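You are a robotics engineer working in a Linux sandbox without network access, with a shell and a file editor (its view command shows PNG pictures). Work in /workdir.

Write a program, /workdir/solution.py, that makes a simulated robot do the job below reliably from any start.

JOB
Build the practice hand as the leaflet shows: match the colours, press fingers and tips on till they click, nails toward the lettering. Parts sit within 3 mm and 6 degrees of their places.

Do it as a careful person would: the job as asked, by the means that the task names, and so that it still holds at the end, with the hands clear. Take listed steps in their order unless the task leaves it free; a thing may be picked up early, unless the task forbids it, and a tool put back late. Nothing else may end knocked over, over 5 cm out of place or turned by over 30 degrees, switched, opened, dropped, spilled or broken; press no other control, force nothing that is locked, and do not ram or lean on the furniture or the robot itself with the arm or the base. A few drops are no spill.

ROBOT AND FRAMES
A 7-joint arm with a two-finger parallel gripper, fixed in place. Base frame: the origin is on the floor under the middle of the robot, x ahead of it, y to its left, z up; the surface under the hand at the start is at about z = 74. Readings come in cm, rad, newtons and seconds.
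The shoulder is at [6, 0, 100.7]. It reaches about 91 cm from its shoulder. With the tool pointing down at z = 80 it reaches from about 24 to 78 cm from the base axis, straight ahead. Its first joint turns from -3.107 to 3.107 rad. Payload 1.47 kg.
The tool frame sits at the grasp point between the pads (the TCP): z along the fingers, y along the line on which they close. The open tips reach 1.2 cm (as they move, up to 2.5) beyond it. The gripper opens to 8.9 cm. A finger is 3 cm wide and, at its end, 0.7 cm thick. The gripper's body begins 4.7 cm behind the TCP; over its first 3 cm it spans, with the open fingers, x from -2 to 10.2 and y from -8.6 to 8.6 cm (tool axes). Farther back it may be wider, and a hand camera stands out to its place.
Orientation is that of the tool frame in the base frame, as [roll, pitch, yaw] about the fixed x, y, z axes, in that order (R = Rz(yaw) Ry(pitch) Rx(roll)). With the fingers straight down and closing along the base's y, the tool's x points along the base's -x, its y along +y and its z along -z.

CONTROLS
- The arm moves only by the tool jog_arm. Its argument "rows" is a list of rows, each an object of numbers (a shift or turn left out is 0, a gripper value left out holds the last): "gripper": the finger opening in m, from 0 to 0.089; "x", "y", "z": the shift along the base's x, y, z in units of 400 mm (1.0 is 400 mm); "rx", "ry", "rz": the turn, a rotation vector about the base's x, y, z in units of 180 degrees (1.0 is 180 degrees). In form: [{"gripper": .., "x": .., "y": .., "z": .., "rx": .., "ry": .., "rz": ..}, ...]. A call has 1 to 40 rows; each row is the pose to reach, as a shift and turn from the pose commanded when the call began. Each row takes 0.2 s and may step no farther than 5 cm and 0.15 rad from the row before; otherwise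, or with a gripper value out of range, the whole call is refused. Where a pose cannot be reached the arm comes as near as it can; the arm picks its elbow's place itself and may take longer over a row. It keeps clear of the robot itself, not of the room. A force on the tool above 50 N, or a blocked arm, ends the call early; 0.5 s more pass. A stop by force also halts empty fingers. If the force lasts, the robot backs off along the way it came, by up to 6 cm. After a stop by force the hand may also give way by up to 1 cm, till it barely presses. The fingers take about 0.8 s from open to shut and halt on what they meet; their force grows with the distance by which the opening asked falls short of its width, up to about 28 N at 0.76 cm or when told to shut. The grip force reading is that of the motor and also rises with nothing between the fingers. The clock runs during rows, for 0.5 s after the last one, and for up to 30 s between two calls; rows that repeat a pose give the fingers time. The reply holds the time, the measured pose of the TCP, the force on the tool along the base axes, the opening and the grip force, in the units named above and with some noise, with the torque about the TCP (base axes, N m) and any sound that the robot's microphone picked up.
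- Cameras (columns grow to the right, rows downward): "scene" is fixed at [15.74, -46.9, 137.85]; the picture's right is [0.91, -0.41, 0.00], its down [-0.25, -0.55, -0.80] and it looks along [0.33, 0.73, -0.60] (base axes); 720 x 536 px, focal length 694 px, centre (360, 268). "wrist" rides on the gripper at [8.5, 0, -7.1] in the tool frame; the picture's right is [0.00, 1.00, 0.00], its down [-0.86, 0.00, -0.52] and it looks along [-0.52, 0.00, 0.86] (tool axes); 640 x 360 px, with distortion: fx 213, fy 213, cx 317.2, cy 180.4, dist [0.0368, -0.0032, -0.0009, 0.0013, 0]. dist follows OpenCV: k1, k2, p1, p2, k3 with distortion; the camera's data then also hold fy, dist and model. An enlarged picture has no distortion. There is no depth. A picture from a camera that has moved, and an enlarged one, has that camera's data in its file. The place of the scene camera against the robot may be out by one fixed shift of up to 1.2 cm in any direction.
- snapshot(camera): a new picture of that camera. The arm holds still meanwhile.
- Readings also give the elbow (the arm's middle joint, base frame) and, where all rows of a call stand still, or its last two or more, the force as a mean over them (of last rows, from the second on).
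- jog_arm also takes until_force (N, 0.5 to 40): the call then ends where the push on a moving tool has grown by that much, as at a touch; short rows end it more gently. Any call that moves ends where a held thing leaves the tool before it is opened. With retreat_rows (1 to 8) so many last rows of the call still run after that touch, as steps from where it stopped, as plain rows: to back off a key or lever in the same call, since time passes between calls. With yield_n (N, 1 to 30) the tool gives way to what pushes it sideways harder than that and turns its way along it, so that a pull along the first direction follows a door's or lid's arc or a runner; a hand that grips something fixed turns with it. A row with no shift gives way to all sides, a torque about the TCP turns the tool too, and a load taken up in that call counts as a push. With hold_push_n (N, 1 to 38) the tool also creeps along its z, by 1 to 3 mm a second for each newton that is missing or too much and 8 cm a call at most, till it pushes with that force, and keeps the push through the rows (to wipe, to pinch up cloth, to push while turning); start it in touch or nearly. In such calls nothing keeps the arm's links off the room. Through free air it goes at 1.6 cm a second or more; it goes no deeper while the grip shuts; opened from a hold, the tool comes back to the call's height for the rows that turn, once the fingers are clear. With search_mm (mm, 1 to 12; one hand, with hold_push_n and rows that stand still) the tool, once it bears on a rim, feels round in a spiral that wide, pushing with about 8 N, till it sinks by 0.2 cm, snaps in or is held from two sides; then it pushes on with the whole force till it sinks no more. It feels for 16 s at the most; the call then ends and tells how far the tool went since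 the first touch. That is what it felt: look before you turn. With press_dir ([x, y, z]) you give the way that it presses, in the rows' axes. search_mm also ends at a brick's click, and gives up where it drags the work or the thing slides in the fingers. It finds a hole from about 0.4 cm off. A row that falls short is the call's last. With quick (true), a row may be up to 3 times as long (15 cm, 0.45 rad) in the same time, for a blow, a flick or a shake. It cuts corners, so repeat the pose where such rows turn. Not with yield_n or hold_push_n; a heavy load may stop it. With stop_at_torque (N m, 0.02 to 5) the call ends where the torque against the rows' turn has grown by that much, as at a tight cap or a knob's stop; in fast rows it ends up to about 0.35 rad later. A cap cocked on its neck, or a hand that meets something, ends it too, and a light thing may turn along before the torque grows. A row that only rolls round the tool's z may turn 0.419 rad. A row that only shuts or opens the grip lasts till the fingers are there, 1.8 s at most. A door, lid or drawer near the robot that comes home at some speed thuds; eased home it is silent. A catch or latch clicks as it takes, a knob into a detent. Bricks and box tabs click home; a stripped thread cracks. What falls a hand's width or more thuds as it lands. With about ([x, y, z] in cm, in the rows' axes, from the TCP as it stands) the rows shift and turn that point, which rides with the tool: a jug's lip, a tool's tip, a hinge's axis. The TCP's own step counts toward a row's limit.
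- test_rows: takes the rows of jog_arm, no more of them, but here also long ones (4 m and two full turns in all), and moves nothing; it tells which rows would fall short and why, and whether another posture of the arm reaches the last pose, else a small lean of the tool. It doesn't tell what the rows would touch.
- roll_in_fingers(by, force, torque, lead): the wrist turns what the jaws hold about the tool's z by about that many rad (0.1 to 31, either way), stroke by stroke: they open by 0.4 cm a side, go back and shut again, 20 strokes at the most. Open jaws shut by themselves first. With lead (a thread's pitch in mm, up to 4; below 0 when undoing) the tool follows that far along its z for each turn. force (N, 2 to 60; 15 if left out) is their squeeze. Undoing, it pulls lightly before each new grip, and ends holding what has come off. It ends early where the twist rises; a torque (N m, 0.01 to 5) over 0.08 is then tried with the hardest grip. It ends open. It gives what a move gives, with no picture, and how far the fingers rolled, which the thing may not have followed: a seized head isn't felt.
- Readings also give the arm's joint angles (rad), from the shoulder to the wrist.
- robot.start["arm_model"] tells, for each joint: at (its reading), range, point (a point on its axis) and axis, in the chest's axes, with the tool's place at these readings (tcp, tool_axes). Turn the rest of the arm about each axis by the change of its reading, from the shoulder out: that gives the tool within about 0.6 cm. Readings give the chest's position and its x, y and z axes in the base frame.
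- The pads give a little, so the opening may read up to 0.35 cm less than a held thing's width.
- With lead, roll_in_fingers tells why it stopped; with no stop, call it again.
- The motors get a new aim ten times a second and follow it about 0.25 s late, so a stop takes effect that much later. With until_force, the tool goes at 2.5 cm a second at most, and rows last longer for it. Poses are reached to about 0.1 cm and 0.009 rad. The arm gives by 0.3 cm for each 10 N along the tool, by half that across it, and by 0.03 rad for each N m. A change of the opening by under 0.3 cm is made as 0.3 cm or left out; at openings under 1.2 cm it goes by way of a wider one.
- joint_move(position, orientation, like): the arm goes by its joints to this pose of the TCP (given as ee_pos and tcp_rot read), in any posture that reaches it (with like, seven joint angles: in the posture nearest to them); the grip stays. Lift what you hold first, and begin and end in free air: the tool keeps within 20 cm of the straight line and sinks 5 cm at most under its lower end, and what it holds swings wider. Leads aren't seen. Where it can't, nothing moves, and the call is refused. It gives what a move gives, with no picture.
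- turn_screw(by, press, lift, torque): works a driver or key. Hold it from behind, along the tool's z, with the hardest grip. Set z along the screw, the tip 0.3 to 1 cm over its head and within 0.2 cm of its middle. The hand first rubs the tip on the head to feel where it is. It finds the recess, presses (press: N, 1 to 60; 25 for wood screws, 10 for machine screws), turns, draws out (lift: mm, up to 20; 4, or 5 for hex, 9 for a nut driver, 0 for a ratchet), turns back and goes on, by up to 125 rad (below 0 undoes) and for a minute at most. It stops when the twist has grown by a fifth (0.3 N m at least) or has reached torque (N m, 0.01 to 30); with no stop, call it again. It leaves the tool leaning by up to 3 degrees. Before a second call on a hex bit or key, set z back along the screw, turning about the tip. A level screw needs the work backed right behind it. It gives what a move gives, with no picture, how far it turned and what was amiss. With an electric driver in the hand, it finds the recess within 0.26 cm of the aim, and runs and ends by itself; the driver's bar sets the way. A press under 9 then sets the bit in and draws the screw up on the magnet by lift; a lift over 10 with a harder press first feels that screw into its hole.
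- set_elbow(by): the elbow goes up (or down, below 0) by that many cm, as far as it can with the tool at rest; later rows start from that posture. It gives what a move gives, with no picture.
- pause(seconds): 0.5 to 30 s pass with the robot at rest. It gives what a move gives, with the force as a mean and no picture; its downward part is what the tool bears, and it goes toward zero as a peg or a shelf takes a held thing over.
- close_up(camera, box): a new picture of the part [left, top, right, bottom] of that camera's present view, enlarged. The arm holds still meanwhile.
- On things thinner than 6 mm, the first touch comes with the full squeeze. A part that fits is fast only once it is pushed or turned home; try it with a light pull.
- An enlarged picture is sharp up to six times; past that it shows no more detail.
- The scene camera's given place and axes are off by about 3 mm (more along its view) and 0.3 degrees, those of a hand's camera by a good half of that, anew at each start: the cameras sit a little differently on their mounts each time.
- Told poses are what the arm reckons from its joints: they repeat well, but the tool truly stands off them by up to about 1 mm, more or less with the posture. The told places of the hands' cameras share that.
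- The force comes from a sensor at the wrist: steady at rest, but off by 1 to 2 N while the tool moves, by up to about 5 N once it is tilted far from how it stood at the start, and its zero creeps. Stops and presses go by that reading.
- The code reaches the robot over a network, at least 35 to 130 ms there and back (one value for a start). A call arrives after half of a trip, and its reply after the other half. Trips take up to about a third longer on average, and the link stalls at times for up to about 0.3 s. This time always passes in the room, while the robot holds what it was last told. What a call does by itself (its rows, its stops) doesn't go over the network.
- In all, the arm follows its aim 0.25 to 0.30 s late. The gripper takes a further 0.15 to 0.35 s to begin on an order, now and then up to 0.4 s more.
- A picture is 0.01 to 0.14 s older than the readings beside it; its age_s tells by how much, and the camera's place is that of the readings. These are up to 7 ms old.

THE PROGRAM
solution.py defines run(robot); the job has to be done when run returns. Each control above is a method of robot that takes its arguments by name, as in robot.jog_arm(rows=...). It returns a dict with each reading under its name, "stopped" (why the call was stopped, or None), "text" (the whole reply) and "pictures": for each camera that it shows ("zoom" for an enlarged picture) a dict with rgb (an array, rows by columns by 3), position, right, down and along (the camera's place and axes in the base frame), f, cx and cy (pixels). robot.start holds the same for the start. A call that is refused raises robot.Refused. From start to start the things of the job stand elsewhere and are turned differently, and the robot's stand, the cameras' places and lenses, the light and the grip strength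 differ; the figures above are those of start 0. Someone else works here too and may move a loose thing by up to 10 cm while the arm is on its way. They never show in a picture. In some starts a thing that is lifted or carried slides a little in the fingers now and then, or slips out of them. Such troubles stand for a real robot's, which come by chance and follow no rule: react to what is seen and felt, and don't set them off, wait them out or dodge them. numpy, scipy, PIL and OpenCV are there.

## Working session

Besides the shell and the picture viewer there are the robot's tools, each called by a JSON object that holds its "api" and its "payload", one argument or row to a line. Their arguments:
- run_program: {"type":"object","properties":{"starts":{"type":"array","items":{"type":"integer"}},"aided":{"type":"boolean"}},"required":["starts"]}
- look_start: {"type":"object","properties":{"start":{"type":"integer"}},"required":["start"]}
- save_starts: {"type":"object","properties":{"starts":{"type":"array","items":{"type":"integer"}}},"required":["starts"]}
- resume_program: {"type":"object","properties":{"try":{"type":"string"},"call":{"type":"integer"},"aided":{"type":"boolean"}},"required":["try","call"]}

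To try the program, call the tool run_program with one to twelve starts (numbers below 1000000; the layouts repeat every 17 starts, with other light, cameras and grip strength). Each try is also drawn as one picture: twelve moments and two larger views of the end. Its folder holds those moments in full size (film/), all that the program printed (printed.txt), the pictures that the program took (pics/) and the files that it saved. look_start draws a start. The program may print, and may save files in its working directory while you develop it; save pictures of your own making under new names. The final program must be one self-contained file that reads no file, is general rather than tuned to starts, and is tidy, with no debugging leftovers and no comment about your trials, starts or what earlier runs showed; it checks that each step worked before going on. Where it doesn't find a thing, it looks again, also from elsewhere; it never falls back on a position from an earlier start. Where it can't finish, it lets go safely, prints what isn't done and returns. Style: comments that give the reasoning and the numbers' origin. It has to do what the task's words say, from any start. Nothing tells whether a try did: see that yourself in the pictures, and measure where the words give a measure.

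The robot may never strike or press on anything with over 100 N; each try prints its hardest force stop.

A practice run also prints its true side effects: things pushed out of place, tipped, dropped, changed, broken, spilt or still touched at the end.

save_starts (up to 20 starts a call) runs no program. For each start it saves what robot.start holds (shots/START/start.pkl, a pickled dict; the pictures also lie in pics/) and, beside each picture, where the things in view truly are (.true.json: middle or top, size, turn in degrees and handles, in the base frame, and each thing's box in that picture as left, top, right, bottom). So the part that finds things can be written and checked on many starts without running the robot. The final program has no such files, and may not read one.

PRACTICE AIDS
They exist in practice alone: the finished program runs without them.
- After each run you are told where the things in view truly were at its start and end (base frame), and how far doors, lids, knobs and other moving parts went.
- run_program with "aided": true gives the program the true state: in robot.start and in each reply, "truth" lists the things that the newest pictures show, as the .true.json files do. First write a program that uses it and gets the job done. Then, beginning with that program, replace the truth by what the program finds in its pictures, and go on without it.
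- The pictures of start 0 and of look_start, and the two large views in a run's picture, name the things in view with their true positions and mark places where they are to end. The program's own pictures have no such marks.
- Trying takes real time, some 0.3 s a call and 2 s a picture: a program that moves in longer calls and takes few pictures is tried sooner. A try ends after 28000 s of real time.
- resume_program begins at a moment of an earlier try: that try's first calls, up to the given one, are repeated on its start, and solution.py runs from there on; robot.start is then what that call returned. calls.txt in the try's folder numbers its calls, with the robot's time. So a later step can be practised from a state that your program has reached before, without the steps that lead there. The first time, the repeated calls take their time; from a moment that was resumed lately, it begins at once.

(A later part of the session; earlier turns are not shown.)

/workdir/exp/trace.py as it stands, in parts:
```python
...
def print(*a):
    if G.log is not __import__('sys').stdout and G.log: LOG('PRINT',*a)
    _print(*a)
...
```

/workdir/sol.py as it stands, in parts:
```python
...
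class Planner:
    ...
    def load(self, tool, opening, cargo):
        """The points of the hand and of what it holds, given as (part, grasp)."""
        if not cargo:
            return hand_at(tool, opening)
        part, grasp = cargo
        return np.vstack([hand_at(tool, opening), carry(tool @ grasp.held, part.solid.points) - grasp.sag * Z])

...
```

```bash
cd /workdir; cat src/h_plan.py
```

```text
# ---------------------------------------------------------------- planning

# use: "fit" goes on to the seat; "stand" sets a lying part upright; "shift" moves it as it is.
# held: the part's pose in the tool frame; sag: how much lower than that it may be hanging.
Grasp = namedtuple("Grasp", "merit use tool held width opening joints sag", defaults=(None, None, 0.0))


def pinches(pose, line, across, leans, depths, bite=0.26):
    """Ways to pinch a part along a line in it (two ends), the jaws closing along across:
    (tool, lean, length of the line between the pads).  The pads' lower corner goes so deep
    under the line's middle; the hand leans to either side, its camera up or down.  The line
    counts where the tips reach past it by bite: the rubber ends 1.1 mm short of them, and
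    another 1.5 mm are for errors."""
    line = carry(pose, np.linspace(*line, 21))
    length = np.linalg.norm(line[-1] - line[0])
    up = pose[:3, 2] if abs(pose[2, 2]) > 0.7 else np.cross(pose[:3, 2], across)
    up = unit(up) * np.sign(up[2])
    grip = frame(np.column_stack([np.cross(across, up), across, up]), line[10])
    places = np.arange(-length / 2 - 0.5, length / 2 + 2.6, 0.25)
    for side, lean, x, depth in itertools.product((0, 180), leans, places, depths):
        tips = grip @ turn(Z, side) @ shift(x, 0, -depth) @ turn(Y, lean) @ shift(-1.58, 0, 0) @ DOWN
        local = carry(inverse(tips), line)
        covered = length * np.mean((np.abs(local[:, 0]) < 1.3) & (local[:, 2] < -bite))
        if covered > 0.4:
            for camera in (0, 180):
                yield tips @ turn(Z, camera), lean, covered


def drop(held, opening):
    """How far a part falls from a hand that stands it up and goes down till it touches."""
    return max(0.0, -hand_at(inverse(held), opening)[:, 2].min())


def grasps(part, pose, aside=0.0):
    """All ways to take a part at a pose, whatever is around it, the best first.
    aside: how far along the part's x the pads are to lie when it is fitted."""
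    found, lies = [], abs(pose[2, 2]) < 0.7

    def add(merit, use, tips, width, pose=pose):
        tool = tips @ shift(0, 0, -jaw_tip(width))
        found.append(Grasp(merit, use, tool, inverse(tool) @ pose, width))

    if part.kind in ("finger", "tip"):
        if part.kind == "finger":
            width, top = sum(FINGER_RADII[part.colour]) + 0.06, FINGER_LENGTH[part.colour] - 0.1
        else:       # a tip narrows from 1.7 cm up; its nail stands out to one side
            width, top = 2 * TIP_RADIUS[part.colour] + NAIL_RISE, 1.7
        if lies:
            line, across = (0.1 * Z, top * Z), unit(np.cross(Z, pose[:3, 2]))
            for tips, lean, covered in pinches(pose, line, across, (0, 12, 25, 30, 36, 45), (0.9, 0.75, 0.6)):
                add(min(covered, 1.5) - 0.02 * lean - 4, "shift", tips, width)
                falls = drop(found[-1].held, width) if angle(tips[:3, 2], -pose[:3, 2]) < 71 else np.inf
                # A tip that falls by 7 mm has three times the energy that it needs to topple.
                if falls < 0.9:
                    add(min(covered, 1.1) - 1.4 * falls ** 2, "stand", tips, width)
            # Beside a pin or a board's edge the jaws get down no farther than to its axis.  The
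            # rubber still holds a round part 20 degrees above its widest, enough to move it.
            for depth in np.arange(0.45, -0.2, -0.1):
                for tips, lean, covered in pinches(pose, line, across, (0, 10), (depth,), -0.18):
                    add(min(covered, 1.5) - 0.02 * lean + 3 * depth - 6, "shift", tips, width)
            # Alongside something taller it is taken by its ends: by the nail, if that is in the way.
            level = frame(np.column_stack([across, pose[:3, 2], np.cross(across, pose[:3, 2])]), pose[:3, 3])
            for tips, lean, covered in pinches(level, (-0.3 * X, 0.3 * X), pose[:3, 2],
                                               (0, 15, 30, 45), (0.6, 0.8)):
                x, y, z = carry(inverse(tips) @ pose, part.solid.points).T
                ends = y[(np.abs(x) < 1.6) & (z < 0)]
                add(covered - 0.02 * lean - 0.3 * abs(x.mean()) - 5.5 - (part.kind == "tip"), "shift",
                    tips @ shift(0, (ends.min() + ends.max()) / 2, 0), np.ptp(ends))
            return sorted(found, key=lambda g: -g.merit)
        # In the hand the jaws must close from front to back, or the neighbours are in the way.
        # A lean lengthens the arm's reach by 4 mm a degree, and gets the body off a tall neighbour.
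        low = max(0.3, top - 3.4)
        middle = -NAIL_RISE / 2 * (part.kind == "tip")
        for yaw in range(0, 360, 15):
            turned = pose @ turn(Z, yaw)
            if part.kind == "finger" or yaw == 0:
                for camera, lean in itertools.product((0, 180), (0, 8, -8, 16, -16, 28, -28)):
                    tips = turned @ tool_pose((aside, middle, low + 0.02 * abs(lean)), camera, lean)
                    add(-0.1 * abs(lean), "fit", tips, width, turned)
            for lean in (0, 25, 45):
                add(-3 - 0.02 * lean, "shift", turned @ tool_pose((0, 0, low + 0.03 * lean), 0, -lean), width)
    elif part.kind == "ring":
        for yaw in range(0, 180, 15):
            across = (pose @ turn(Z, yaw))[:3, 0]
            width = np.ptp(part.solid.points @ turn(Z, yaw)[:3, 0])
            # Across a diagonal the ring may turn in the jaws, and in a deep grip their tips would
            # meet the base: such grips only move it.
            for merit, use, depths in ((0, "fit", (0.5,)), (-3 - (yaw % 90 > 0), "shift", (0.55, 0.7))):
                for tips, lean, covered in pinches(pose, (0.35 * Z, 1.1 * Z), across,
                                                   (0, 15, 30, 40, 50, 58), depths):
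                    off = abs(carry(inverse(tips), carry(pose, 0.7 * Z))[0])
                    if off < 1.0 and (use == "shift" or yaw % 90 == 0):
                        add(merit + covered - 0.02 * lean - 0.3 * off + 0.14 * (5.8 - width),
                            use, tips, width)
    else:
        pegs, pegs_width = (9.1 * Z, 9.9 * Z), 2 * (PALM_PEGS["purple"][0] + PEG_RADIUS)
        if lies:
            # It is stood up by its pegs, the outer ones if there is room.  The pads go down 2.7 mm
            # from its top: as it is lifted it swings down till that bears on them.
            up = pose[:3, 1] * np.sign(pose[2, 1])
            axes = np.column_stack([pose[:3, 2], np.cross(up, pose[:3, 2]), up])
            for first, last, depth, camera, lean in itertools.product(
                    ("orange", "green"), ("purple", "blue"), (1.0, 0.8, 0.6), (0, 180), (0, 8, -8)):
                left, right = PALM_PEGS[first][0], PALM_PEGS[last][0]
                edge = frame(axes, carry(pose, [(left + right) / 2, 0, 9.27 + 0.015 * abs(lean)]))
                tips = edge @ turn(Y, lean) @ shift(1.58, 0, -depth) @ DOWN
                add(0.5 * (right - left) + 3 * depth - 6.3 - 0.06 * abs(lean) - (camera == 0), "stand",
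                    tips @ turn(Z, camera), right - left + 2 * PEG_RADIUS)
        else:
            for yaw, lean in itertools.product((0, 180), (0, 10, 20, 30, 40, -10, -20, -30, -40)):
                tips = pose @ tool_pose((0, 0, 7.0), yaw, lean) @ shift(0, 0, 2.0)
                add(-0.03 * abs(lean), "fit", tips, 3.2)
                add(-0.03 * abs(lean) - 3, "shift", tips, 3.2)
            for tips, lean, covered in pinches(pose, pegs, pose[:3, 0], (0, 15, 25, 35, 45), (0.35, 0.5)):
                add(covered - 0.02 * lean - 4.5, "shift", tips, pegs_width)
    return sorted(found, key=lambda g: -g.merit)


class Planner:
    """Finds postures, paths, grasps and free places."""

    def __init__(self, arm, world):
        self.arm, self.chain, self.world = arm, arm.chain, world

    def bearing(self, point):
        return heading(point - self.chain.shoulder)

    def distance(self, point):
        return np.linalg.norm((point - self.chain.shoulder)[:2])

    def awkward(self, point):
        """A cost for a place that is near the robot, far from it or toward the mast."""
        away = self.distance(point)
        return 0.1 * max(0, away - 54) + 0.3 * max(0, 34 - away) + 0.05 * max(0, self.bearing(point) - 65)

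    def posture(self, tool, clutter, guess=None, slack=0.0):
        """Easy joint angles for a pose, with the arm clear of the table and of its own stand;
        or None."""
        ahead = np.radians(self.bearing(tool[:3, 3]))
        if np.linalg.norm(carry(tool, -24.7 * Z) - self.chain.shoulder) > 73:      # the links' length
            return None
        guesses = [[ahead, 0.5, 0, 1.5, roll, 1.1, 0] for roll in (0, 1.5, -1.5)]
        for start in guesses if guess is None else [guess]:
            joints = self.chain.solve(tool, start)
            if (joints is not None and self.chain.easy(joints, slack) and clutter.spares(self.chain, joints)
                    and self.distance(self.chain.forward(joints)[1][4]) > 18):
                return joints

    def present(self):
        """The arm's posture as it would be with the elbow up."""
        joints = self.chain.solve(self.arm.aim, self.arm.joints)
        return self.arm.joints if joints is None else joints

    def load(self, tool, opening, cargo):
        """The points of the hand and of what it holds, given as (part, grasp)."""
        if not cargo:
            return hand_at(tool, opening)
        part, grasp = cargo
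        return np.vstack([hand_at(tool, opening), carry(tool @ grasp.held, part.solid.points) - grasp.sag * Z])

    def above(self, tool, opening, cargo, clutter, least):
        """The lowest pose over one, by least or more, from which the hand is free to travel."""
        lack = clutter.lack(self.load(tool, opening, cargo), 1.0)
        return shift((least + max(0, np.ceil(lack - least))) * Z) @ tool

    def reach(self, tool, opening, cargo, clutter, slack=0.0):
        """The posture for a pose that the arm can also come down to; or None."""
        joints = self.posture(tool, clutter, slack=slack)
        if joints is not None and self.posture(self.above(tool, opening, cargo, clutter, 5),
                                               clutter, joints, slack) is not None:
            return joints

    def leg(self, start, end, clutter, cargo, opening):
        """The tool's poses, a row apart, while the joints turn evenly from one (pose, joint
        angles) to another; or None if that way is not clear."""
        change = end[1] - start[1]
        shares = np.linspace(0, 1, 4 + int(np.abs(change[:6]).max() / 0.04 + abs(change[6]) / 0.2))
        errors = [pose[:3, 3] - self.chain.forward(joints)[0][:3, 3] for pose, joints in (start, end)]

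        def at(share):
            error = (1 - share) * errors[0] + share * errors[1]
            return shift(error) @ self.chain.forward(start[1] + share * change)[0]

        tools = [at(share) for share in shares]
        for share, tool in zip(shares[1:-1], tools[1:-1]):
            # The margin grows with the distance from the ends.
            spare = min(2.0, 0.4 * apart(tool, start[0]), 0.4 * apart(tool, end[0]))
            points = self.load(shift(-spare * Z) @ tool, opening, cargo)
            if (clutter.room(points) < 0.5 or clutter.gap(points) < 0.8
                    or not clutter.spares(self.chain, start[1] + share * change)):
                return None
        # On the way down the tool goes at half speed: there the table would back a knock.
        rows = np.cumsum([0] + [max(apart(a, b) / 4.0, twist(a, b) / 7, (a[2, 3] - b[2, 3]) / 2.0)
                                for a, b in zip(tools, tools[1:])])
        marks = np.linspace(0, rows[-1], int(rows[-1]) + 2)[1:-1]
        # The arm lags and would cut the corner at the end: it gets a row to catch up.
        return [at(share) for share in np.interp(marks, rows, shares)] + [end[0]] * 2

    def route(self, goal, joints, clutter, cargo, opening):
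        """The poses of a clear way to a goal, as low as it may be: up, across and down."""
        ends = ((self.arm.aim, self.present()), (goal, joints))
        for height in min(self.arm.tool[2, 3], goal[2, 3]) + np.array([0, 4, 8, 12, 17, 23, 30, 38]):
            stops = [ends[0]]
            for tool, angles in ends:
                rise = height - tool[2, 3]
                inward = unit((self.chain.shoulder - tool[:3, 3]) * [1, 1, 0])
                for back in (0, 0.3 * rise, 0.7 * rise) * bool(rise > 1):
                    raised = shift(rise * Z + back * inward) @ tool
                    there = self.chain.solve(raised, angles)
                    if there is not None and abs(there[6] - angles[6]) < 1 and self.chain.easy(there, 0.2):
                        stops.append((raised, there))
                        break
            stops.append(ends[1])
            poses = []
            for start, end in zip(stops, stops[1:]):
                leg = self.leg(start, end, clutter, cargo, opening)
                if leg is None:
                    break
                poses += leg
            else:
                return poses[:-1]

    def skim(self, goal, joints, clutter, cargo, opening):
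        """The poses of a way for a held part, or None.  It goes straight and follows the height
        of what is under it: a round part that falls far may roll off the table."""
        start, first = self.arm.aim, self.present()
        change = joints - first
        shares = np.linspace(0, 1, 4 + int(2 * apart(start, goal) + np.abs(change).max() / 0.06))

        def poses(shares, places):
            return [frame(self.chain.forward(first + share * change)[0][:3, :3], place)
                    for share, place in zip(shares, places)]

        def rows(tools):        # at 15 cm a second; downward at 10
            return np.cumsum([0] + [max(apart(a, b) / 3, twist(a, b) / 7, (a[2, 3] - b[2, 3]) / 2)
                                    for a, b in zip(tools, tools[1:])])

        ways = []
        for along in (shares, 3 * shares - 2, 3 * shares):      # it turns on the way, first or last
            places = start[:3, 3] + np.outer(np.clip(along, 0, 1), (goal - start)[:3, 3])
            needs = [tool[2, 3] + clutter.lack(self.load(tool, opening, cargo), 2.0)
                     for tool in poses(shares, places)]
            needs = np.array([max(needs[0], start[2, 3]), *needs[1:-1], max(needs[-1], goal[2, 3])])
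            marks = rows(poses(shares, places * [1, 1, 0]))
            places[:, 2] = np.max(needs - 3.5 * np.abs(marks[:, None] - marks), axis=1)
            track = np.column_stack([[0, *shares, 1], [start[:3, 3], *places, goal[:3, 3]]])
            marks = rows(poses(track[:, 0], track[:, 1:]))
            even = np.linspace(0, marks[-1], int(marks[-1]) + 2)[1:-1]
            track = np.column_stack([np.interp(even, marks, column) for column in track.T])
            ways.append(poses(track[:, 0], track[:, 1:]) + [goal])
        for way in sorted(ways, key=lambda way: sum(tool[2, 3] - self.world.level for tool in way)):
            angles = first
            for tool in way:
                angles, before = self.posture(tool, clutter, angles, 0.2), angles
                if angles is None or np.abs(angles - before).max() > 0.5:
                    break
            else:
                return way

    def viewpoint(self, target, yaw, slant, distance, off, clutter, cargo=None, screens=()):
        """A free pose and posture with the camera at a distance from a target, as near as may be
        to a yaw and to a slant of its line of sight (toward the camera's side).  That line runs
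        at least off degrees from the fingers' direction, and past the screens."""
        wishes = itertools.product(range(-180, 180, 15), (0, 12, 24, 36, 48, -12, -24, -36, -48), (0, 5, 11))
        best = (np.inf, None)
        for cost, turned, slanted, more in sorted(
                (abs(turned) / 40 + abs(slanted - slant) / 25 + more / 6, turned, slanted, more)
                for turned, slanted, more in wishes):
            if cost >= best[0] - 0.2:
                break
            # The picture begins at -9 degrees; beyond 24 a held thing may be in the way.
            tool = tool_pose((0, 0, 0), yaw + turned, np.clip(0, off - slanted, 24 - slanted))
            sight = (turn(Z, yaw + turned) @ turn(Y, -slanted))[:3, 2]
            eye = target + (distance + more) * sight
            tool = shift(eye - self.arm.camera(tool)[:3, 3]) @ tool
            points = self.load(tool, self.arm.opening, cargo)
            if (clutter.room(points) >= 2 and clutter.gap(points) > 2
                    and first_met(screens, eye, -sight[None])[0][0] > distance + more - 1.2):
                joints = self.posture(tool, clutter)
                if joints is not None and cost + 2 * self.chain.strain(joints) < best[0]:
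                    best = cost + 2 * self.chain.strain(joints), (tool, joints)
        return best[1]

    def at_seat(self, tool, opening, cargo, clutter, slack=0.0):
        """The posture for a pose at a seat; or None.  There the jaws graze the neighbours, so
        only the hand behind them has to have room."""
        behind = hand_at(np.eye(4), opening)[:, 2] < -2
        if clutter.room(hand_at(tool, opening)[behind]) >= 0.25:
            return self.reach(tool, opening, cargo, clutter, slack)

    def seats(self, part, grasp, clutter, slack=0.0):
        """The tool poses and postures that put a held part in its seat, the handiest first."""
        tools = [self.world.seat(part) @ turn(Z, yaw) @ inverse(grasp.held)
                 for yaw in ((0, 180) if part.kind == "ring" else (0,))]
        found = [(tool, self.at_seat(tool, grasp.width + 1, (part, grasp), clutter, slack))
                 for tool in tools]
        return sorted((seat for seat in found if seat[1] is not None), key=lambda t: self.chain.strain(t[1]))

    def aside(self, part):
        """The pads are nearly as wide as the gap between two neighbours: keep off a tall one."""
        if part.kind not in ("finger", "tip"):
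            return 0.0
        seat = self.world.seat(part)
        tall = [carry(inverse(seat), p.pose[:3, 3])[0] for p in self.world.parts[3:] if p.built
                and p.colour != part.colour and carry(p.pose, p.solid.points)[:, 2].max() > seat[2, 3] + 0.3]
        tall += [2.0] * (part.colour == "red")          # the palm stands beside the thumb
        return -0.25 * sum({np.sign(x) for x in tall if abs(x) < 2.6})

    def grasp(self, part, pose=None, uses=("fit", "stand", "shift"), like=None, within=180, clutter=None):
        """The best grasp that has room, is in reach and leads on; or None.  Of good ones it takes
        one that is turned little from the pose like, and by within degrees at most."""
        misses, pose = (part.misses, part.pose) if pose is None else ([], pose)
        clutter = clutter or self.world.clutter(part)
        own = Clutter([(part.solid, pose)], [], 0)
        fair, postures, onward = [], {}, {}
        for grasp in grasps(part, pose, self.aside(part)):
            if fair and grasp.merit < max(g.merit for g in fair):
                break
            turned = 0 if like is None else twist(like, grasp.tool)
            shut = hand_at(grasp.tool, grasp.width)
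            if grasp.use not in uses or turned > within or clutter.gap(shut) < 0.06:
                continue
            room, opening = 0, None
            for gap in (0.6, 0.4, 0.28):
                wide = min(grasp.width + 2 * gap + 0.4 * (part.kind == "palm"), 8.8)
                points = hand_at(grasp.tool, wide)
                free = min(clutter.room(points), clutter.room(shut), own.room(points), gap - 0.1)
                if free > room and clutter.gap(points) > 0.06:
                    room, opening = free, wide
            if not room:
                continue
            # Grasps that differ only by a shift share their postures.
            here, there = (tuple(np.round(pose[:3, :2], 2).ravel()) for pose in (grasp.tool, grasp.held))
            if grasp.use == "fit" and there not in onward:
                onward[there] = [joints for _, joints in self.seats(part, grasp, clutter)][:1]
            if grasp.use == "fit" and not onward[there]:
                continue
            if here not in postures:
                postures[here] = self.reach(grasp.tool, opening, None, clutter)
            joints = postures[here]
            if joints is not None:
                missed = sum(twist(miss, grasp.tool) < 4 and apart(miss, grasp.tool) < 0.45
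                             for miss in misses)
                cost = (1.5 * (0.5 - room) + 1.5 * missed + 0.003 * turned + self.chain.strain(joints)
                        + self.chain.strain(onward[there][0] if grasp.use == "fit" else joints))
                fair.append(grasp._replace(merit=grasp.merit - cost, opening=opening, joints=joints))
        return max(fair, key=lambda g: g.merit, default=None)

    def blocker(self, part, *waiting):
        """A loose part that can be taken and has to go before another can; or None."""
        around = self.world.loose(part.centre(), 14, part, *waiting)
        for count, other in enumerate(around, 1):
            if self.grasp(part, clutter=self.world.clutter(part, *around[:count])):
                free = self.grasp(other, uses=("stand", "shift"))
                return other if free else self.blocker(other, part, *waiting)

    def escapes(self, part, clutter):
        """Level ways on which a loose part can slide to where there is more room, the best first."""
        world = self.world
        things, body = world.things(part), carry(part.pose, surface(part.solid.corners, 0.5))
        around = np.vstack([carry(pose, surface(solid.corners, 1.0)) for solid, pose in things])
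        around = around[np.linalg.norm((around - part.centre())[:, :2], axis=1) < 25]

        def caught(way):        # it climbs a step of 3 mm
            return sum(solid.contains(pose, body + way + 0.3 * Z).sum()
                       for solid, pose in things + world.boards)

        def merit(way):         # the hand needs 1 cm beside a thing for each 3 cm of that one's height
            points = body[::len(body) // 30 + 1] + way
            room = (np.linalg.norm(points[:, None, :2] - around[:, :2], axis=2)
                    - (around[:, 2] - world.level) / 3)
            centre = part.centre() + way
            rolls = np.linalg.norm(np.cross(unit(way), part.pose[:3, 2])) * (part.kind in ("finger", "tip"))
            return (np.mean(room.min(1, initial=3)) + min(world.inside(centre), 3) - 3 * self.awkward(centre)
                    - 0.05 * np.linalg.norm(way) - rolls)

        def frees(way):
            pose = shift(way) @ part.pose
            return self.grasp(part, shift(-world.gap(part, pose) * Z) @ pose, clutter=clutter)

        ways, most = [], caught(np.zeros(3))
        for towards in range(0, 360, 15):
            line = np.outer(np.arange(1, 11), turn(Z, towards)[:3, 0])
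            ways += list(itertools.takewhile(lambda way: caught(way) <= most, line))[1::2]
        ways.sort(key=merit, reverse=True)
        return sorted(ways[:40], key=lambda way: not frees(way)) + ways[40:]

    def shove(self, part):
        """How the shut jaws can push a part to more room: the tool's first and last pose and the
        posture; or None.  They come down where that is free, and may pass under an overhang."""
        world, centre = self.world, part.centre()
        clutter, everything = world.clutter(part), world.clutter()
        low = np.append(centre[:2], carry(part.pose, part.solid.points)[:, 2].min() + 0.3)
        # The jaws' flat backs push best, and they face the way at yaws of 90 degrees.
        attitudes = list(itertools.product((0, 20, -20, 40, -40, 55), (90, 270, 0, 180, 45, 135, 225, 315)))
        for way, (lean, yaw) in itertools.product(self.escapes(part, clutter), attitudes):
            tool = tool_pose((0, 0, 0), heading(way) + yaw, lean)
            points = hand_at(tool, 0)
            tool = shift(low - points[points[:, 2] < points[:, 2].min() + 0.05].mean(0)) @ tool
            points = hand_at(tool, 0)
            tips = points[points[:, 2] < centre[2] + 1]
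            reach = np.arange(-part.solid.radius - 6, -1, 0.5)[:, None] * unit(way)
            touch = next((at for at in reach if part.solid.contains(part.pose, tips + at).any()), reach[-1])
            for start in (touch - back * unit(way) for back in (1, 2, 3, 5)):
                track = np.linspace(start, touch + way, 20)[:, None]
                rise = max(0, 0.3 + np.max(world.floor(tips + track) - tips[:, 2])) * Z
                if low[2] + rise[2] < centre[2] + 0.1 and everything.room(points + start + rise) >= 0.25:
                    break
            else:
                continue
            first, last = (shift(at[0] + rise) @ tool for at in track[[0, -1]])
            swept = np.vstack(points[points[:, 2] < world.level + 27] + track + rise)
            if any(apart(miss, first) < 1.5 for miss in part.misses) or clutter.gap(swept) < 0.2:
                continue
            swept = swept[swept[:, 2] < clutter.tops[1][clutter.cells(swept)] + 0.25]
            if not any(solid.contains(pose, swept, 0.2).any() for solid, pose in world.things(part)):
                joints = self.reach(first, 0, None, everything)
                if joints is not None and self.posture(last, clutter, joints) is not None:
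                    return first, last, joints

    def regrip(self, part):
        """A grasp of a part that is on its seat, like the one that put it there; or None."""
        clutter, found = self.world.clutter(part), []
        for grasp in grasps(part, part.pose, self.aside(part)):
            if grasp.use == "fit" and twist(grasp.tool @ grasp.held, part.pose) < 1:
                joints = self.at_seat(grasp.tool, grasp.width + 1, None, clutter)
                if joints is not None:
                    found.append(grasp._replace(merit=grasp.merit - twist(grasp.tool, self.arm.tool) / 200,
                                                opening=grasp.width + 1, joints=joints))
        return max(found, key=lambda grasp: grasp.merit, default=None)

    def spots(self, part, clutter, radius, near):
        """Flat, free places on the table, the most suitable first."""
        places = block(*[np.arange(-78, 78, 1.5)] * 2, (0,)) + self.chain.shoulder
        found = []
        for place, inside in zip(places, self.world.inside(places)):
            if inside > radius and 34 < self.distance(place) < 78:
                place[2] = self.world.floor(place)
                foot, wide = (place + oval(0, r, count=12) for r in (radius, radius + 1.0))
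                level = np.all(self.world.floor(wide) == place[2])
                room = min(clutter.room(place + oval(2.1, r, count=16)) for r in (0, radius, radius + 1))
                if level and room >= 1 and clutter.room(np.vstack([place, foot, wide]) + 0.3 * Z) >= 0.25:
                    # A part within 10 cm of another may be in the way when that one is taken.
                    crowd = sum(10 - np.linalg.norm((other.centre() - place)[:2])
                                for other in self.world.loose(place, 10, part))
                    found.append((0.05 * np.linalg.norm(place - near) + self.awkward(place) + 0.2 * crowd
                                  - 0.5 * room - 0.2 * min(inside, 8), place))
        return [place for _, place in sorted(found, key=lambda t: t[0])]

    def landing(self, part, grasp):
        """Where to set a held part down: the tool's pose and posture there, or None."""
        clutter = self.world.clutter(part)
        if grasp.use == "stand" or abs((grasp.tool @ grasp.held)[2, 2]) > 0.7:
            attitude = np.eye(4)
        else:       # it stays lying, but level
            was = grasp.tool @ grasp.held
            attitude = turn(unit(np.cross(was[:3, 2], Z)), angle(was[:3, 2], Z) - 90) @ frame(was[:3, :3])
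        shape = carry(attitude, part.solid.points)
        lowest = shape[shape[:, 2] < shape[:, 2].min() + 0.5]
        middle = np.append((lowest.min(0) + lowest.max(0))[:2] / 2, shape[:, 2].min())
        radius = np.linalg.norm((lowest - middle)[:, :2], axis=1).max() + 0.7
        attitude = shift(-middle) @ attitude
        falls = drop(grasp.held, grasp.width) if grasp.use == "stand" else 0.0
        tried, possible = [(miss @ grasp.held)[:3, 3] for miss in part.misses], []
        for place in self.spots(part, clutter, radius, self.arm.tool[:3, 3]):
            if any(np.linalg.norm(place - other) < 2.5 for other in tried) or len(possible) > 60:
                continue
            tried.append(place)
            ways = []
            for yaw in range(0, 360, 15):
                pose = upright(place, yaw) @ attitude
                tool = shift(falls * Z) @ pose @ inverse(grasp.held)
                points = self.load(tool, min(grasp.width + 1.2, 8.8), (part, grasp._replace(sag=0)))
                if clutter.room(points) >= 1 and clutter.gap(points) > -0.3:
                    joints = self.reach(tool, grasp.width, (part, grasp), clutter)
                    if joints is not None:
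                        way = np.abs(joints - self.present()) @ [2, 2, 1, 2, 1, 1, 0.5]
                        ways.append((way + 5 * self.chain.strain(joints), pose, tool, joints))
            for _, pose, tool, joints in sorted(ways, key=lambda t: t[0])[:5]:
                # The part may turn a little as it is let go, and must still be good to take.
                if all(self.grasp(part, upright(place, more) @ shift(-place) @ pose, ("fit", "stand"),
                                  clutter=clutter) for more in (-10, 10)):
                    return tool, joints
                possible.append((tool, joints))
        return possible[0] if possible else None
```

```bash
cd /workdir; cat src/e_arm.py src/f_robot.py
```

```text
# ---------------------------------------------------------------- the arm's kinematics

class Chain:
    """The arm's joints, from robot.start["arm_model"]."""
    MAST = 1.7        # rad of the first joint: beyond it the elbow meets the mast on the stand

    def __init__(self, start):
        model = start["arm_model"]
        chest = frame(np.array(start["chest axes"]).T, start["chest position"])
        self.zero = np.array(model["at"])
        self.low, self.high = np.array(model["range"]).T
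        self.points = carry(chest, model["point"])
        self.axes = unit(np.array(model["axis"]) @ chest[:3, :3].T)
        self.tool = chest @ frame(Rotation.from_matrix(np.array(model["tool_axes"]).T).as_matrix(),
                                  model["tcp"])
        self.shoulder = self.points[0]

    def forward(self, joints):
        """The tool's pose, and a point on each joint's axis and that axis."""
        axes, origin = np.eye(3), np.zeros(3)
        points, directions = np.empty((7, 3)), np.empty((7, 3))
        for i, change in enumerate(joints - self.zero):
            points[i], directions[i] = axes @ self.points[i] + origin, axes @ self.axes[i]
            axes = axes @ cv2.Rodrigues(change * self.axes[i])[0]
            origin = points[i] - axes @ self.points[i]
        return frame(axes, origin) @ self.tool, points, directions

    def easy(self, joints, slack=0.0):
        """Whether the elbow is up and bent, the wrist bent the usual way and all joints are off
        their stops.  Between such postures the arm moves without flips."""
        return (joints[0] < self.MAST + slack and abs(joints[2]) < 1.0 and joints[3] > 0.7 - slack
                and abs(joints[4]) < 2.6 and joints[5] > 0.25 - slack and abs(joints[6]) < 2.85 + slack)

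    @staticmethod
    def strain(joints):
        """A cost for postures near the mast (with the elbow up, as the arm will have it), a
        stretched elbow, a straight wrist or the wrist's stops."""
        return (1.5 * max(0, joints[0] + 0.7 * joints[2] - 1.65) + 0.5 * max(0, 1.0 - joints[3])
                + 0.3 * max(0, abs(joints[4]) - 1.2) + 0.5 * max(0, 0.6 - joints[5])
                + 0.02 * abs(joints[6]) + 0.4 * max(0, abs(joints[6]) - 2.2))

    def solve(self, pose, joints, margin=0.06):
        """Joint angles for a pose, from a first guess on, or None.  The spare freedom goes to
        keeping the elbow up (the third joint near zero) and off the mast."""
        joints = np.array(joints, float)
        for attempt in range(40):
            tool, points, axes = self.forward(joints)
            # 30 cm weigh as much as a radian.
            error = np.append((pose[:3, 3] - tool[:3, 3]) / 30,
                              cv2.Rodrigues(pose[:3, :3] @ tool[:3, :3].T)[0])
            if attempt > 3 + 6 * (joints[0] > self.MAST - 0.2) and np.abs(error).max() < 1e-3:
                return joints
            slope = np.hstack([np.cross(axes, tool[:3, 3] - points) / 30, axes]).T
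            back = slope.T @ np.linalg.inv(slope @ slope.T + 1e-3 * np.eye(6))
            wish = np.zeros(7)
            if attempt < 12:
                wish[[0, 2]] = -3 * max(0, joints[0] - self.MAST + 0.2), -0.4 * joints[2]
            step = back @ (error - slope @ wish) + wish
            joints += step * min(1, 0.5 / (np.abs(step).max() + 1e-9))
            joints[[4, 6]] = np.radians(wrap(np.degrees(joints[[4, 6]])))
            joints[:6] = np.clip(joints, self.low + margin, self.high - margin)[:6]
        return None


# ---------------------------------------------------------------- the robot

DOWN = np.diag([-1.0, 1, -1, 1])


def tool_pose(tcp, yaw, tilt=0.0):
    """Fingers down, the camera on the side away from the heading yaw; a tilt swings the
    fingers toward the camera's side, which lifts the camera."""
    return shift(tcp) @ turn(Z, yaw) @ turn(Y, tilt) @ DOWN


def camera_pose(picture):
    axes = np.array([picture["right"], picture["down"], picture["along"]]).T
    return frame(Rotation.from_matrix(axes).as_matrix(), picture["position"])


class Arm:
    """The controls, with poses as matrices."""

    def __init__(self, robot):
        self.robot, self.chain, self.clicks = robot, Chain(robot.start), 0
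        self.note(robot.start)
        self.lens = robot.start["pictures"]["wrist"]
        self.mount, self.gains = inverse(self.tool) @ camera_pose(self.lens), np.ones(3)
        self.calibrated = False

    def note(self, reply, aim=None, underway=False):
        """Takes in a reply.  Rows count from the commanded pose, the aim, and the tool scatters
        about that by 0.5 mm; so the aim is kept as long as the tool bears it out."""
        self.reply, self.time = reply, reply["time_s"]
        self.tool = frame(Rotation.from_euler("xyz", reply["tcp_rot"]).as_matrix(), reply["ee_pos"])
        self.joints, self.opening = np.array(reply["joint angles"]), reply["opening"]
        self.clicks += any(sound in str(reply.get("heard")) for sound in ("snap", "click"))
        kept = aim is not None and not reply["stopped"] and (
            underway or apart(aim, self.tool) < 0.14 and twist(aim, self.tool) < 0.8)
        self.aim, self.still = aim if kept else self.tool, False

    def settle(self):
        """The reply to a move comes while the tool still swings by up to 1 mm: waits for it to
        stand.  The next rows then count from where it really is."""
        if not self.still:
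            self.note(self.robot.pause(seconds=0.5))
            self.still = True

    def jog(self, *stops, opening=None, step=4.8, **options):
        """Straight moves from stop to stop, in rows of so many cm at most."""
        poses = []
        for start, end in zip((self.aim, *stops), stops):
            move = np.append(end[:3, 3] - start[:3, 3], rotvec(end @ inverse(start)))
            count = int(max(np.linalg.norm(move[:3]) / step, np.linalg.norm(move[3:]) / 0.145)) + 1
            poses += [nudge(start, move * (i + 1) / count, start[:3, 3]) for i in range(count)]
        grip = {} if opening is None else dict(gripper=float(np.clip(opening / 100, 0, 0.089)))
        while poses:
            moves = [np.append((pose[:3, 3] - self.aim[:3, 3]) / 40, rotvec(pose @ inverse(self.aim)) / np.pi)
                     for pose in poses[:40]]
            # A rotation vector flips at half a turn: end the call before that.
            moves = list(itertools.takewhile(lambda move: np.linalg.norm(move[3:]) < 0.95, moves))
            rows = [dict(zip(("x", "y", "z", "rx", "ry", "rz"), move.tolist()), **grip) for move in moves]
            aim, poses = poses[len(rows) - 1], poses[len(rows):]
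            self.note(self.robot.jog_arm(rows=rows, **options), aim, bool(poses))
            if self.reply["stopped"]:
                return

    def grip(self, opening):
        self.jog(self.aim, opening=opening)
        if self.reply["stopped"]:       # a stop also halts the fingers
            self.jog(self.aim, opening=opening)

    def push(self, newtons, rows=5):
        """Pushes straight down with a force, for so many rows.  Under load the arm strays outward
        and the palm tips on its post: the tool has to give way sideways, or a part jams."""
        self.note(self.robot.jog_arm(rows=[dict(z=0.0)] * rows, hold_push_n=newtons, yield_n=2,
                                     press_dir=[0, 0, -1]))

    def camera(self, tool=None):
        return (self.tool if tool is None else tool) @ self.mount

    def view(self, point, radius):
        """An enlarged picture from the hand's camera that shows a ball about a point."""
        self.settle()
        local = carry(inverse(self.camera()), point)
        flat = local[:2] / max(local[2], 1.0)
        lens = self.lens
        middle = [lens["cx"], lens["cy"]] + lens["f"] * flat * (1 + lens["dist"][0] * (flat @ flat))
        size = np.array(lens["rgb"].shape[1::-1])
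        wanted = lens["f"] * radius / max(local[2], 1.0) * np.sqrt(1 + flat @ flat)
        half = size * np.clip(wanted / size[1], 1 / 12, 1 / 2)     # sharp up to six times
        middle = np.clip(middle, half, size - half)
        reply = self.robot.close_up(camera="wrist", box=np.append(middle - half, middle + half).tolist())
        # The camera's place comes from the tool's pose, not from the picture's data: the two
        # differ by about 1 mm, and it is the tool that has to be aimed.
        hand = [(jaws_solid(self.opening), self.tool), (knuckles_solid(self.opening), self.tool)]
        return View(reply["pictures"]["zoom"], self.camera(), self.gains, hand)

    def calibrate(self):
        """Finds how the hand's camera sits on its mount, from the jaws that it sees."""
        self.grip(4.0)
        view = self.view(carry(self.tool, [0, 0, 1.8]), 1.9)
        jaws, view.hand = view.hand[0], []
        # The mount is told to 0.2 degrees, but only to 2 or 3 mm.
        seen, quality = fit(*jaws, [view], near(self.tool, 0.3, 0.05),
                            reaches=(0.5, 0.4, 0.3, 0.2, 0.1, 0.05, 0.04))
        TRACE("jaws", quality, (inverse(self.tool) @ seen)[:3, 3])
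        if quality > 0.6:
            self.mount, self.calibrated = inverse(seen) @ view.pose, True
        self.grip(8.9)

    def lift_elbow(self):
        """The arm lets its elbow drift sideways, and then its wrist may flip: sets it up again."""
        best = self.chain.solve(self.tool, self.joints)
        if best is not None:
            sag = self.chain.forward(best)[1][3, 2] - self.chain.forward(self.joints)[1][3, 2]
            if sag > 0.6:
                self.note(self.robot.set_elbow(by=float(sag) + 2), self.aim)
                TRACE("elbow", sag, self.joints - best)

    def swing(self, pose, joints):
        """Goes to a pose by the joints, which also sets the posture."""
        self.note(self.robot.joint_move(
            position=pose[:3, 3].tolist(), like=joints.tolist(),
            orientation=Rotation.from_matrix(pose[:3, :3]).as_euler("xyz").tolist()))
```

```bash
cd /workdir; cat lg.sh; ./lg.sh runs/043_start323 60 100 all | cut -c1-260 | head -90; sed -n 60,100p runs/043_start323/calls.txt | cut -c1-200
```

```text
#!/bin/bash
# lg.sh run [from call] [to call] [all]: the log of a run
f=runs/$1/log.txt; awk -v a=${2:-0} -v b=${3:-99999} '($1+0>=a && $1+0<=b) || $1 !~ /^[0-9]+$/' $f | sed -E "s/\{'stops so far[^}]*\}//" | if [ -n "$4" ]; then cat; else grep -v -E '^[0-9]+ t[0-9]+   \. (jog [0-9]+|joi )  \[.*[0-9]  $| cfm |^ '; fi | cut -c1-190
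60 64.0 s jog_arm
61 65.6 s jog_arm
62 67.4 s jog_arm
63 68.4 s jog_arm
64 69.5 s pause
65 69.5 s close_up
66 72.1 s jog_arm
67 73.2 s pause
68 73.3 s close_up
69 73.4 s close_up
70 78.9 s jog_arm
71 80.5 s jog_arm
72 82.9 s jog_arm
73 85.7 s jog_arm
74 87.7 s jog_arm
75 90.2 s jog_arm
76 93.0 s jog_arm
77 95.0 s jog_arm
78 97.1 s jog_arm
79 99.1 s jog_arm
80 101.2 s jog_arm
81 103.2 s jog_arm
82 105.2 s jog_arm
83 107.2 s jog_arm
84 112.4 s joint_move
85 115.9 s jog_arm
86 119.3 s jog_arm
87 120.3 s pause
88 120.4 s close_up
89 121.2 s jog_arm
90 125.5 s jog_arm
91 127.0 s jog_arm
92 128.1 s jog_arm
93 131.0 s jog_arm
94 133.2 s jog_arm
95 134.3 s pause
96 134.3 s close_up
97 134.4 s close_up
98 136.9 s jog_arm
99 137.9 s pause
100 138.0 s close_upawk: fatal: cannot open file `runs/runs/043_start323/log.txt' for reading: No such file or directory
```

```bash
cd /workdir; ./lg.sh 043_start323 58 92 all | cut -c1-260 | head -90
```

```text
58 t63   . pau  {'seconds': 0.5} [55.60 42.62 79.16] F [-0.1 0.2 0.0] o 6.99 0.00   
59 t63 confirm ring q 1.00 v1 moved [0.01 -0.04 -0.03] 2.3 T(0) d[0.00 0.01 -0.02] tilt 2/0 yaw -167/13
59 t63 grasp ring fit merit 0.14 lean 2 camz 0.04 w 5.80 open 7.00 q [0.9 0.9 -0.2 1.3 0.1 1.0 2.0]
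60 t64   . jog 1  [55.54 42.65 79.17] F [0.0 0.2 0.2] o 6.99 0.00   
61 t66   . jog 5 {'until_force': 4.0} [55.57 42.64 77.10] F [0.2 0.1 0.3] o 6.99 0.00   
62 t67   . jog 1  [55.59 42.63 77.10] F [0.1 0.0 0.4] o 5.81 28.10   
63 t68   . jog 2  [55.55 42.64 79.13] F [-0.2 0.0 -0.5] o 5.81 27.90   
64 t70   . pau  {'seconds': 0.5} [55.56 42.65 79.13] F [-0.1 0.3 -0.3] o 5.81 28.00   
65 t70 held ring q 0.99 slid [0.02 0.00 0.00] turned [-0.1 -0.0 -0.1] T(0) d[-0.02 0.01 0.01] tilt 2/0 yaw -167/13
65 t70   == step ring 3 cpu 16
66 t72   . jog 9  [44.61 25.81 83.03] F [0.0 0.1 -0.5] o 5.81 27.80   
66 t72  travelled 9 [0.7 0.2 -0.1 2.2 0.0 0.7 1.3] [-0.5 0.0 0.5 -0.0 -0.2 0.0 0.1]
67 t73   . pau  {'seconds': 0.5} [44.66 25.85 83.05] F [-0.2 0.0 -0.3] o 5.81 27.50   
68 t73 held ring q 0.99 slid [-0.00 -0.00 0.00] turned [-0.1 0.0 -0.1] T(0) d[0.04 -0.03 0.02] tilt 0/2 yaw -131/49
69 t73 cfm base q 1.00 v1 moved [0.01 0.02 -0.02] 0.0 T(0) d[0.01 -0.00 -0.03] tilt 0/0 yaw -131/-130
70 t79   . jog 20 {'until_force': 5.0} [44.62 25.88 82.17] F [-0.1 0.2 -0.2] o 5.81 27.40   {'out of reach, approached as far as the arm can': 'row 19 (row 19: joint 7 at its end (1 is at th
71 t80   . jog 2 {'until_force': 5.0} [44.57 25.93 82.18] F [-0.2 0.0 -0.3] o 5.81 28.00   {'out of reach, approached as far as the arm can': 'row 1 (row 1: joint 7 at its end (1 is at the s
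71 t80 PRINT Trying again: the arm falls short
71 t80   == step ring 4 cpu 16
72 t83   . jog 3  [44.56 25.88 86.20] F [-0.1 0.1 -0.4] o 5.81 27.90   
73 t86   . jog 7  [44.57 25.89 115.03] F [-0.1 0.0 -0.2] o 5.81 27.50   {'out of reach, approached as far as the arm can': 'row 7 (row 7: joint 7 at its end (1 is at the shoulder); short by 
74 t86   REFUSED joint_move it found no way there; nothing moved {'position': '[40.87 23.41 116.00]', 'like': '[0.59 -0.15 -0.00 1.65 0.00 1.64 0.00]', 'orientation': '[3.14 0.00 0.59]'} [1.
74 t86 PRINT Trying again: it found no way there; nothing moved
74 t86   == step ring 5 cpu 17
75 t88   . jog 1  [44.49 25.94 115.33] F [0.1 0.0 -0.5] o 5.81 27.60   {'out of reach, approached as far as the arm can': 'row 1 (row 1: joint 7 at its end (1 is at the shoulder); short by 0
76 t88   REFUSED joint_move it found no way there; nothing moved {'position': '[40.83 23.47 116.00]', 'like': '[0.59 -0.15 -0.00 1.65 0.00 1.64 0.00]', 'orientation': '[3.14 0.00 0.59]'} [1.
76 t88 PRINT Trying again: it found no way there; nothing moved
76 t88   == step ring 6 cpu 19
77 t90   . jog 1  [44.46 25.86 115.94] F [-0.2 0.2 -0.4] o 5.81 27.90   
78 t90   REFUSED joint_move it found no way there; nothing moved {'position': '[40.85 23.43 116.00]', 'like': '[0.59 -0.15 -0.00 1.65 0.00 1.64 0.00]', 'orientation': '[3.14 0.00 0.59]'} [1.
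78 t90 PRINT Trying again: it found no way there; nothing moved
78 t90   == step ring 7 cpu 20
79 t93   . jog 1  [44.46 25.85 115.94] F [0.0 0.2 -0.6] o 5.81 28.20   
80 t93   REFUSED joint_move it found no way there; nothing moved {'position': '[40.85 23.43 116.00]', 'like': '[0.59 -0.15 -0.00 1.65 0.00 1.64 0.00]', 'orientation': '[3.14 0.00 0.59]'} [1.
80 t93 PRINT Trying again: it found no way there; nothing moved
80 t93   == step ring 8 cpu 21
81 t95   . jog 1  [44.41 25.78 116.01] F [-0.1 0.4 -0.4] o 5.81 27.60   
82 t95   REFUSED joint_move it found no way there; nothing moved {'position': '[40.87 23.40 116.00]', 'like': '[0.59 -0.15 -0.00 1.65 0.00 1.64 0.00]', 'orientation': '[3.14 0.00 0.59]'} [1.
82 t95 PRINT Trying again: it found no way there; nothing moved
82 t95   == step ring 9 cpu 22
83 t97   . jog 1  [44.41 25.79 116.00] F [-0.1 0.3 -0.5] o 5.81 27.50   
84 t97   REFUSED joint_move it found no way there; nothing moved {'position': '[40.87 23.41 116.00]', 'like': '[0.59 -0.15 -0.00 1.65 0.00 1.64 0.00]', 'orientation': '[3.14 0.00 0.59]'} [1.
84 t97 PRINT Trying again: it found no way there; nothing moved
84 t97   == step ring 10 cpu 23
85 t99   . jog 1  [44.41 25.79 116.00] F [0.0 0.3 -0.5] o 5.81 27.60   
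86 t99   REFUSED joint_move it found no way there; nothing moved {'position': '[40.87 23.41 116.00]', 'like': '[0.59 -0.15 -0.00 1.65 0.00 1.64 0.00]', 'orientation': '[3.14 0.00 0.59]'} [1.
86 t99 PRINT Trying again: it found no way there; nothing moved
86 t99   == step ring 11 cpu 24
87 t101   . jog 1  [44.41 25.79 116.00] F [0.1 0.3 -0.6] o 5.81 27.90   
88 t101   REFUSED joint_move it found no way there; nothing moved {'position': '[40.87 23.41 116.00]', 'like': '[0.59 -0.15 -0.00 1.65 0.00 1.64 0.00]', 'orientation': '[3.14 0.00 0.59]'} [1
88 t101 PRINT Trying again: it found no way there; nothing moved
88 t101   == step ring 12 cpu 26
89 t103   . jog 1  [44.41 25.79 116.00] F [0.1 0.2 -0.6] o 5.81 27.10   
90 t103   REFUSED joint_move it found no way there; nothing moved {'position': '[40.87 23.41 116.00]', 'like': '[0.59 -0.15 -0.00 1.65 0.00 1.64 0.00]', 'orientation': '[3.14 0.00 0.59]'} [1
90 t103 PRINT Trying again: it found no way there; nothing moved
90 t103   == step ring 13 cpu 27
91 t105   . jog 1  [44.41 25.79 116.00] F [0.1 0.2 -0.3] o 5.81 27.40   
92 t105   REFUSED joint_move it found no way there; nothing moved {'position': '[40.87 23.41 116.00]', 'like': '[0.59 -0.15 -0.00 1.65 0.00 1.64 0.00]', 'orientation': '[3.14 0.00 0.59]'} [1
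92 t105 PRINT Trying again: it found no way there; nothing moved
92 t105   == step ring 14 cpu 28
```

```bash
cd /workdir; grep -n -E "^(70|71|73|74|92|93|94|95) " runs/043_start323/log.txt | cut -c1-520; cat > /tmp/a.py <<'E'
import pickle
s=pickle.load(open('/workdir/shots/0/start.pkl','rb'))
print(s['arm_model'])
E
./x /tmp/a.py; cat src/a_head.py
```

```text
77:70 t79   . jog 20 {'until_force': 5.0} [44.62 25.88 82.17] F [-0.1 0.2 -0.2] o 5.81 27.40   {'out of reach, approached as far as the arm can': 'row 19 (row 19: joint 7 at its end (1 is at the shoulder); short by 0.0 cm and 0.087 rad)'}
78:71 t80   . jog 2 {'until_force': 5.0} [44.57 25.93 82.18] F [-0.2 0.0 -0.3] o 5.81 28.00   {'out of reach, approached as far as the arm can': 'row 1 (row 1: joint 7 at its end (1 is at the shoulder); short by 0.1 cm and 0.14 rad)'}
79:71 t80 PRINT Trying again: the arm falls short
80:71 t80   == step ring 4 cpu 16
82:73 t86   . jog 7  [44.57 25.89 115.03] F [-0.1 0.0 -0.2] o 5.81 27.50   {'out of reach, approached as far as the arm can': 'row 7 (row 7: joint 7 at its end (1 is at the shoulder); short by 0.9 cm and 0.0 rad)'}
83:74 t86   REFUSED joint_move it found no way there; nothing moved {'position': '[40.87 23.41 116.00]', 'like': '[0.59 -0.15 -0.00 1.65 0.00 1.64 0.00]', 'orientation': '[3.14 0.00 0.59]'} [1.22 1.39 -2.58 1.37 1.53 2.60 3.06]
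84:74 t86 PRINT Trying again: it found no way there; nothing moved
85:74 t86   == step ring 5 cpu 17
119:92 t105   REFUSED joint_move it found no way there; nothing moved {'position': '[40.87 23.41 116.00]', 'like': '[0.59 -0.15 -0.00 1.65 0.00 1.64 0.00]', 'orientation': '[3.14 0.00 0.59]'} [1.17 1.38 -2.63 1.32 1.59 2.65 3.06]
120:92 t105 PRINT Trying again: it found no way there; nothing moved
121:92 t105   == step ring 14 cpu 28
122:93 t107   . jog 1  [44.41 25.79 116.00] F [0.0 0.3 -0.6] o 5.81 28.10   
123:94 t112   . joi   [40.85 23.41 115.97] F [-0.2 0.0 -0.4] o 5.81 27.80   
124:95 t116   . jog 13  [43.12 31.35 90.26] F [-0.1 0.1 -0.2] o 5.81 27.10   
{'at': [0.90757, 0.02548, 0.01641, 1.93889, -0.00105, 1.17757, -2.21779], 'range': [[-3.05433, 3.05433], [-2.02458, 2.05949], [-3.05433, 3.05433], [-0.05236, 3.15905], [-3.05433, 3.05433], [-1.65806, 3.10669], [-3.05433, 3.05433]], 'point': [[6.0, 0.0, 0.0], [6.0, 0.0, 0.0], [6.46, 0.59, 29.29], [9.62, 4.78, 29.16], [30.47, 32.39, 23.18], [30.47, 32.39, 23.18], [35.05, 38.45, 13.47]], 'axis': [[0.0, 0.0, 1.0], [-0.788, 0.6157, 0.0], [0.0157, 0.0201, 0.9997], [-0.798, 0.6026, 0.0004], [0.5564, 0.7371, -0.3836], [-0.7983, 0.6023, -0.0005], [0.0002, -0.0006, -1.0]], 'slides': [False, False, False, False, False, False, False], 'tcp': [35.06, 38.44, -1.51], 'tool_axes': [[-1.0, -0.0007, -0.0002], [-0.0007, 1.0, -0.0006], [0.0002, -0.0006, -1.0]]}
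"""Builds the practice hand of the leaflet: ring, palm, thumb, its tip, fingers, tips.

Units are cm, degrees and newtons; a pose is a 4 x 4 matrix in the robot's base frame.
"""
import functools
import itertools
from collections import Counter, namedtuple

import cv2
import numpy as np
from scipy.spatial import ConvexHull
from scipy.spatial.transform import Rotation

X, Y, Z = np.eye(3)


# ---------------------------------------------------------------- poses

def turn(axis, degrees):
    """The pose that turns about a unit axis through the origin."""
    return frame(cv2.Rodrigues(np.radians(degrees) * np.asarray(axis, float))[0])


def frame(axes=None, origin=(0, 0, 0)):
    pose = np.eye(4)
    if axes is not None:
        pose[:3, :3] = axes
    pose[:3, 3] = origin
    return pose


def shift(*xyz):
    return frame(origin=xyz[0] if len(xyz) == 1 else xyz)


def inverse(pose):
    return frame(pose[:3, :3].T, -pose[:3, :3].T @ pose[:3, 3])


def carry(pose, points):
    return np.asarray(points, float) @ pose[:3, :3].T + pose[:3, 3]


def unit(vector):
    return vector / np.maximum(np.linalg.norm(vector, axis=-1, keepdims=True), 1e-12)


def rotvec(axes):
    return Rotation.from_matrix(axes[:3, :3]).as_rotvec()


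def heading(vector):
    return np.degrees(np.arctan2(vector[1], vector[0]))


def angle(a, b):
    return np.degrees(np.arccos(np.clip(unit(a) @ unit(b), -1, 1)))


def apart(a, b):
    return np.linalg.norm(a[:3, 3] - b[:3, 3])


def twist(a, b):
    return np.degrees(np.linalg.norm(rotvec(inverse(a) @ b)))


def wrap(degrees):
    return (degrees + 180) % 360 - 180


def nudge(pose, step, about):
    """The pose shifted by step[:3] and turned by the rotation vector step[3:] about a point."""
    return shift(about + step[:3]) @ frame(cv2.Rodrigues(step[3:])[0]) @ shift(-about) @ pose


def upright(origin, yaw):
    return shift(origin) @ turn(Z, yaw)


def lying(origin, towards, roll=0.0):
    """A pose whose z is level and points to the heading; with no roll its -y is on top."""
    return shift(origin) @ turn(Z, towards - 90) @ turn(X, -90) @ turn(Z, roll)
```

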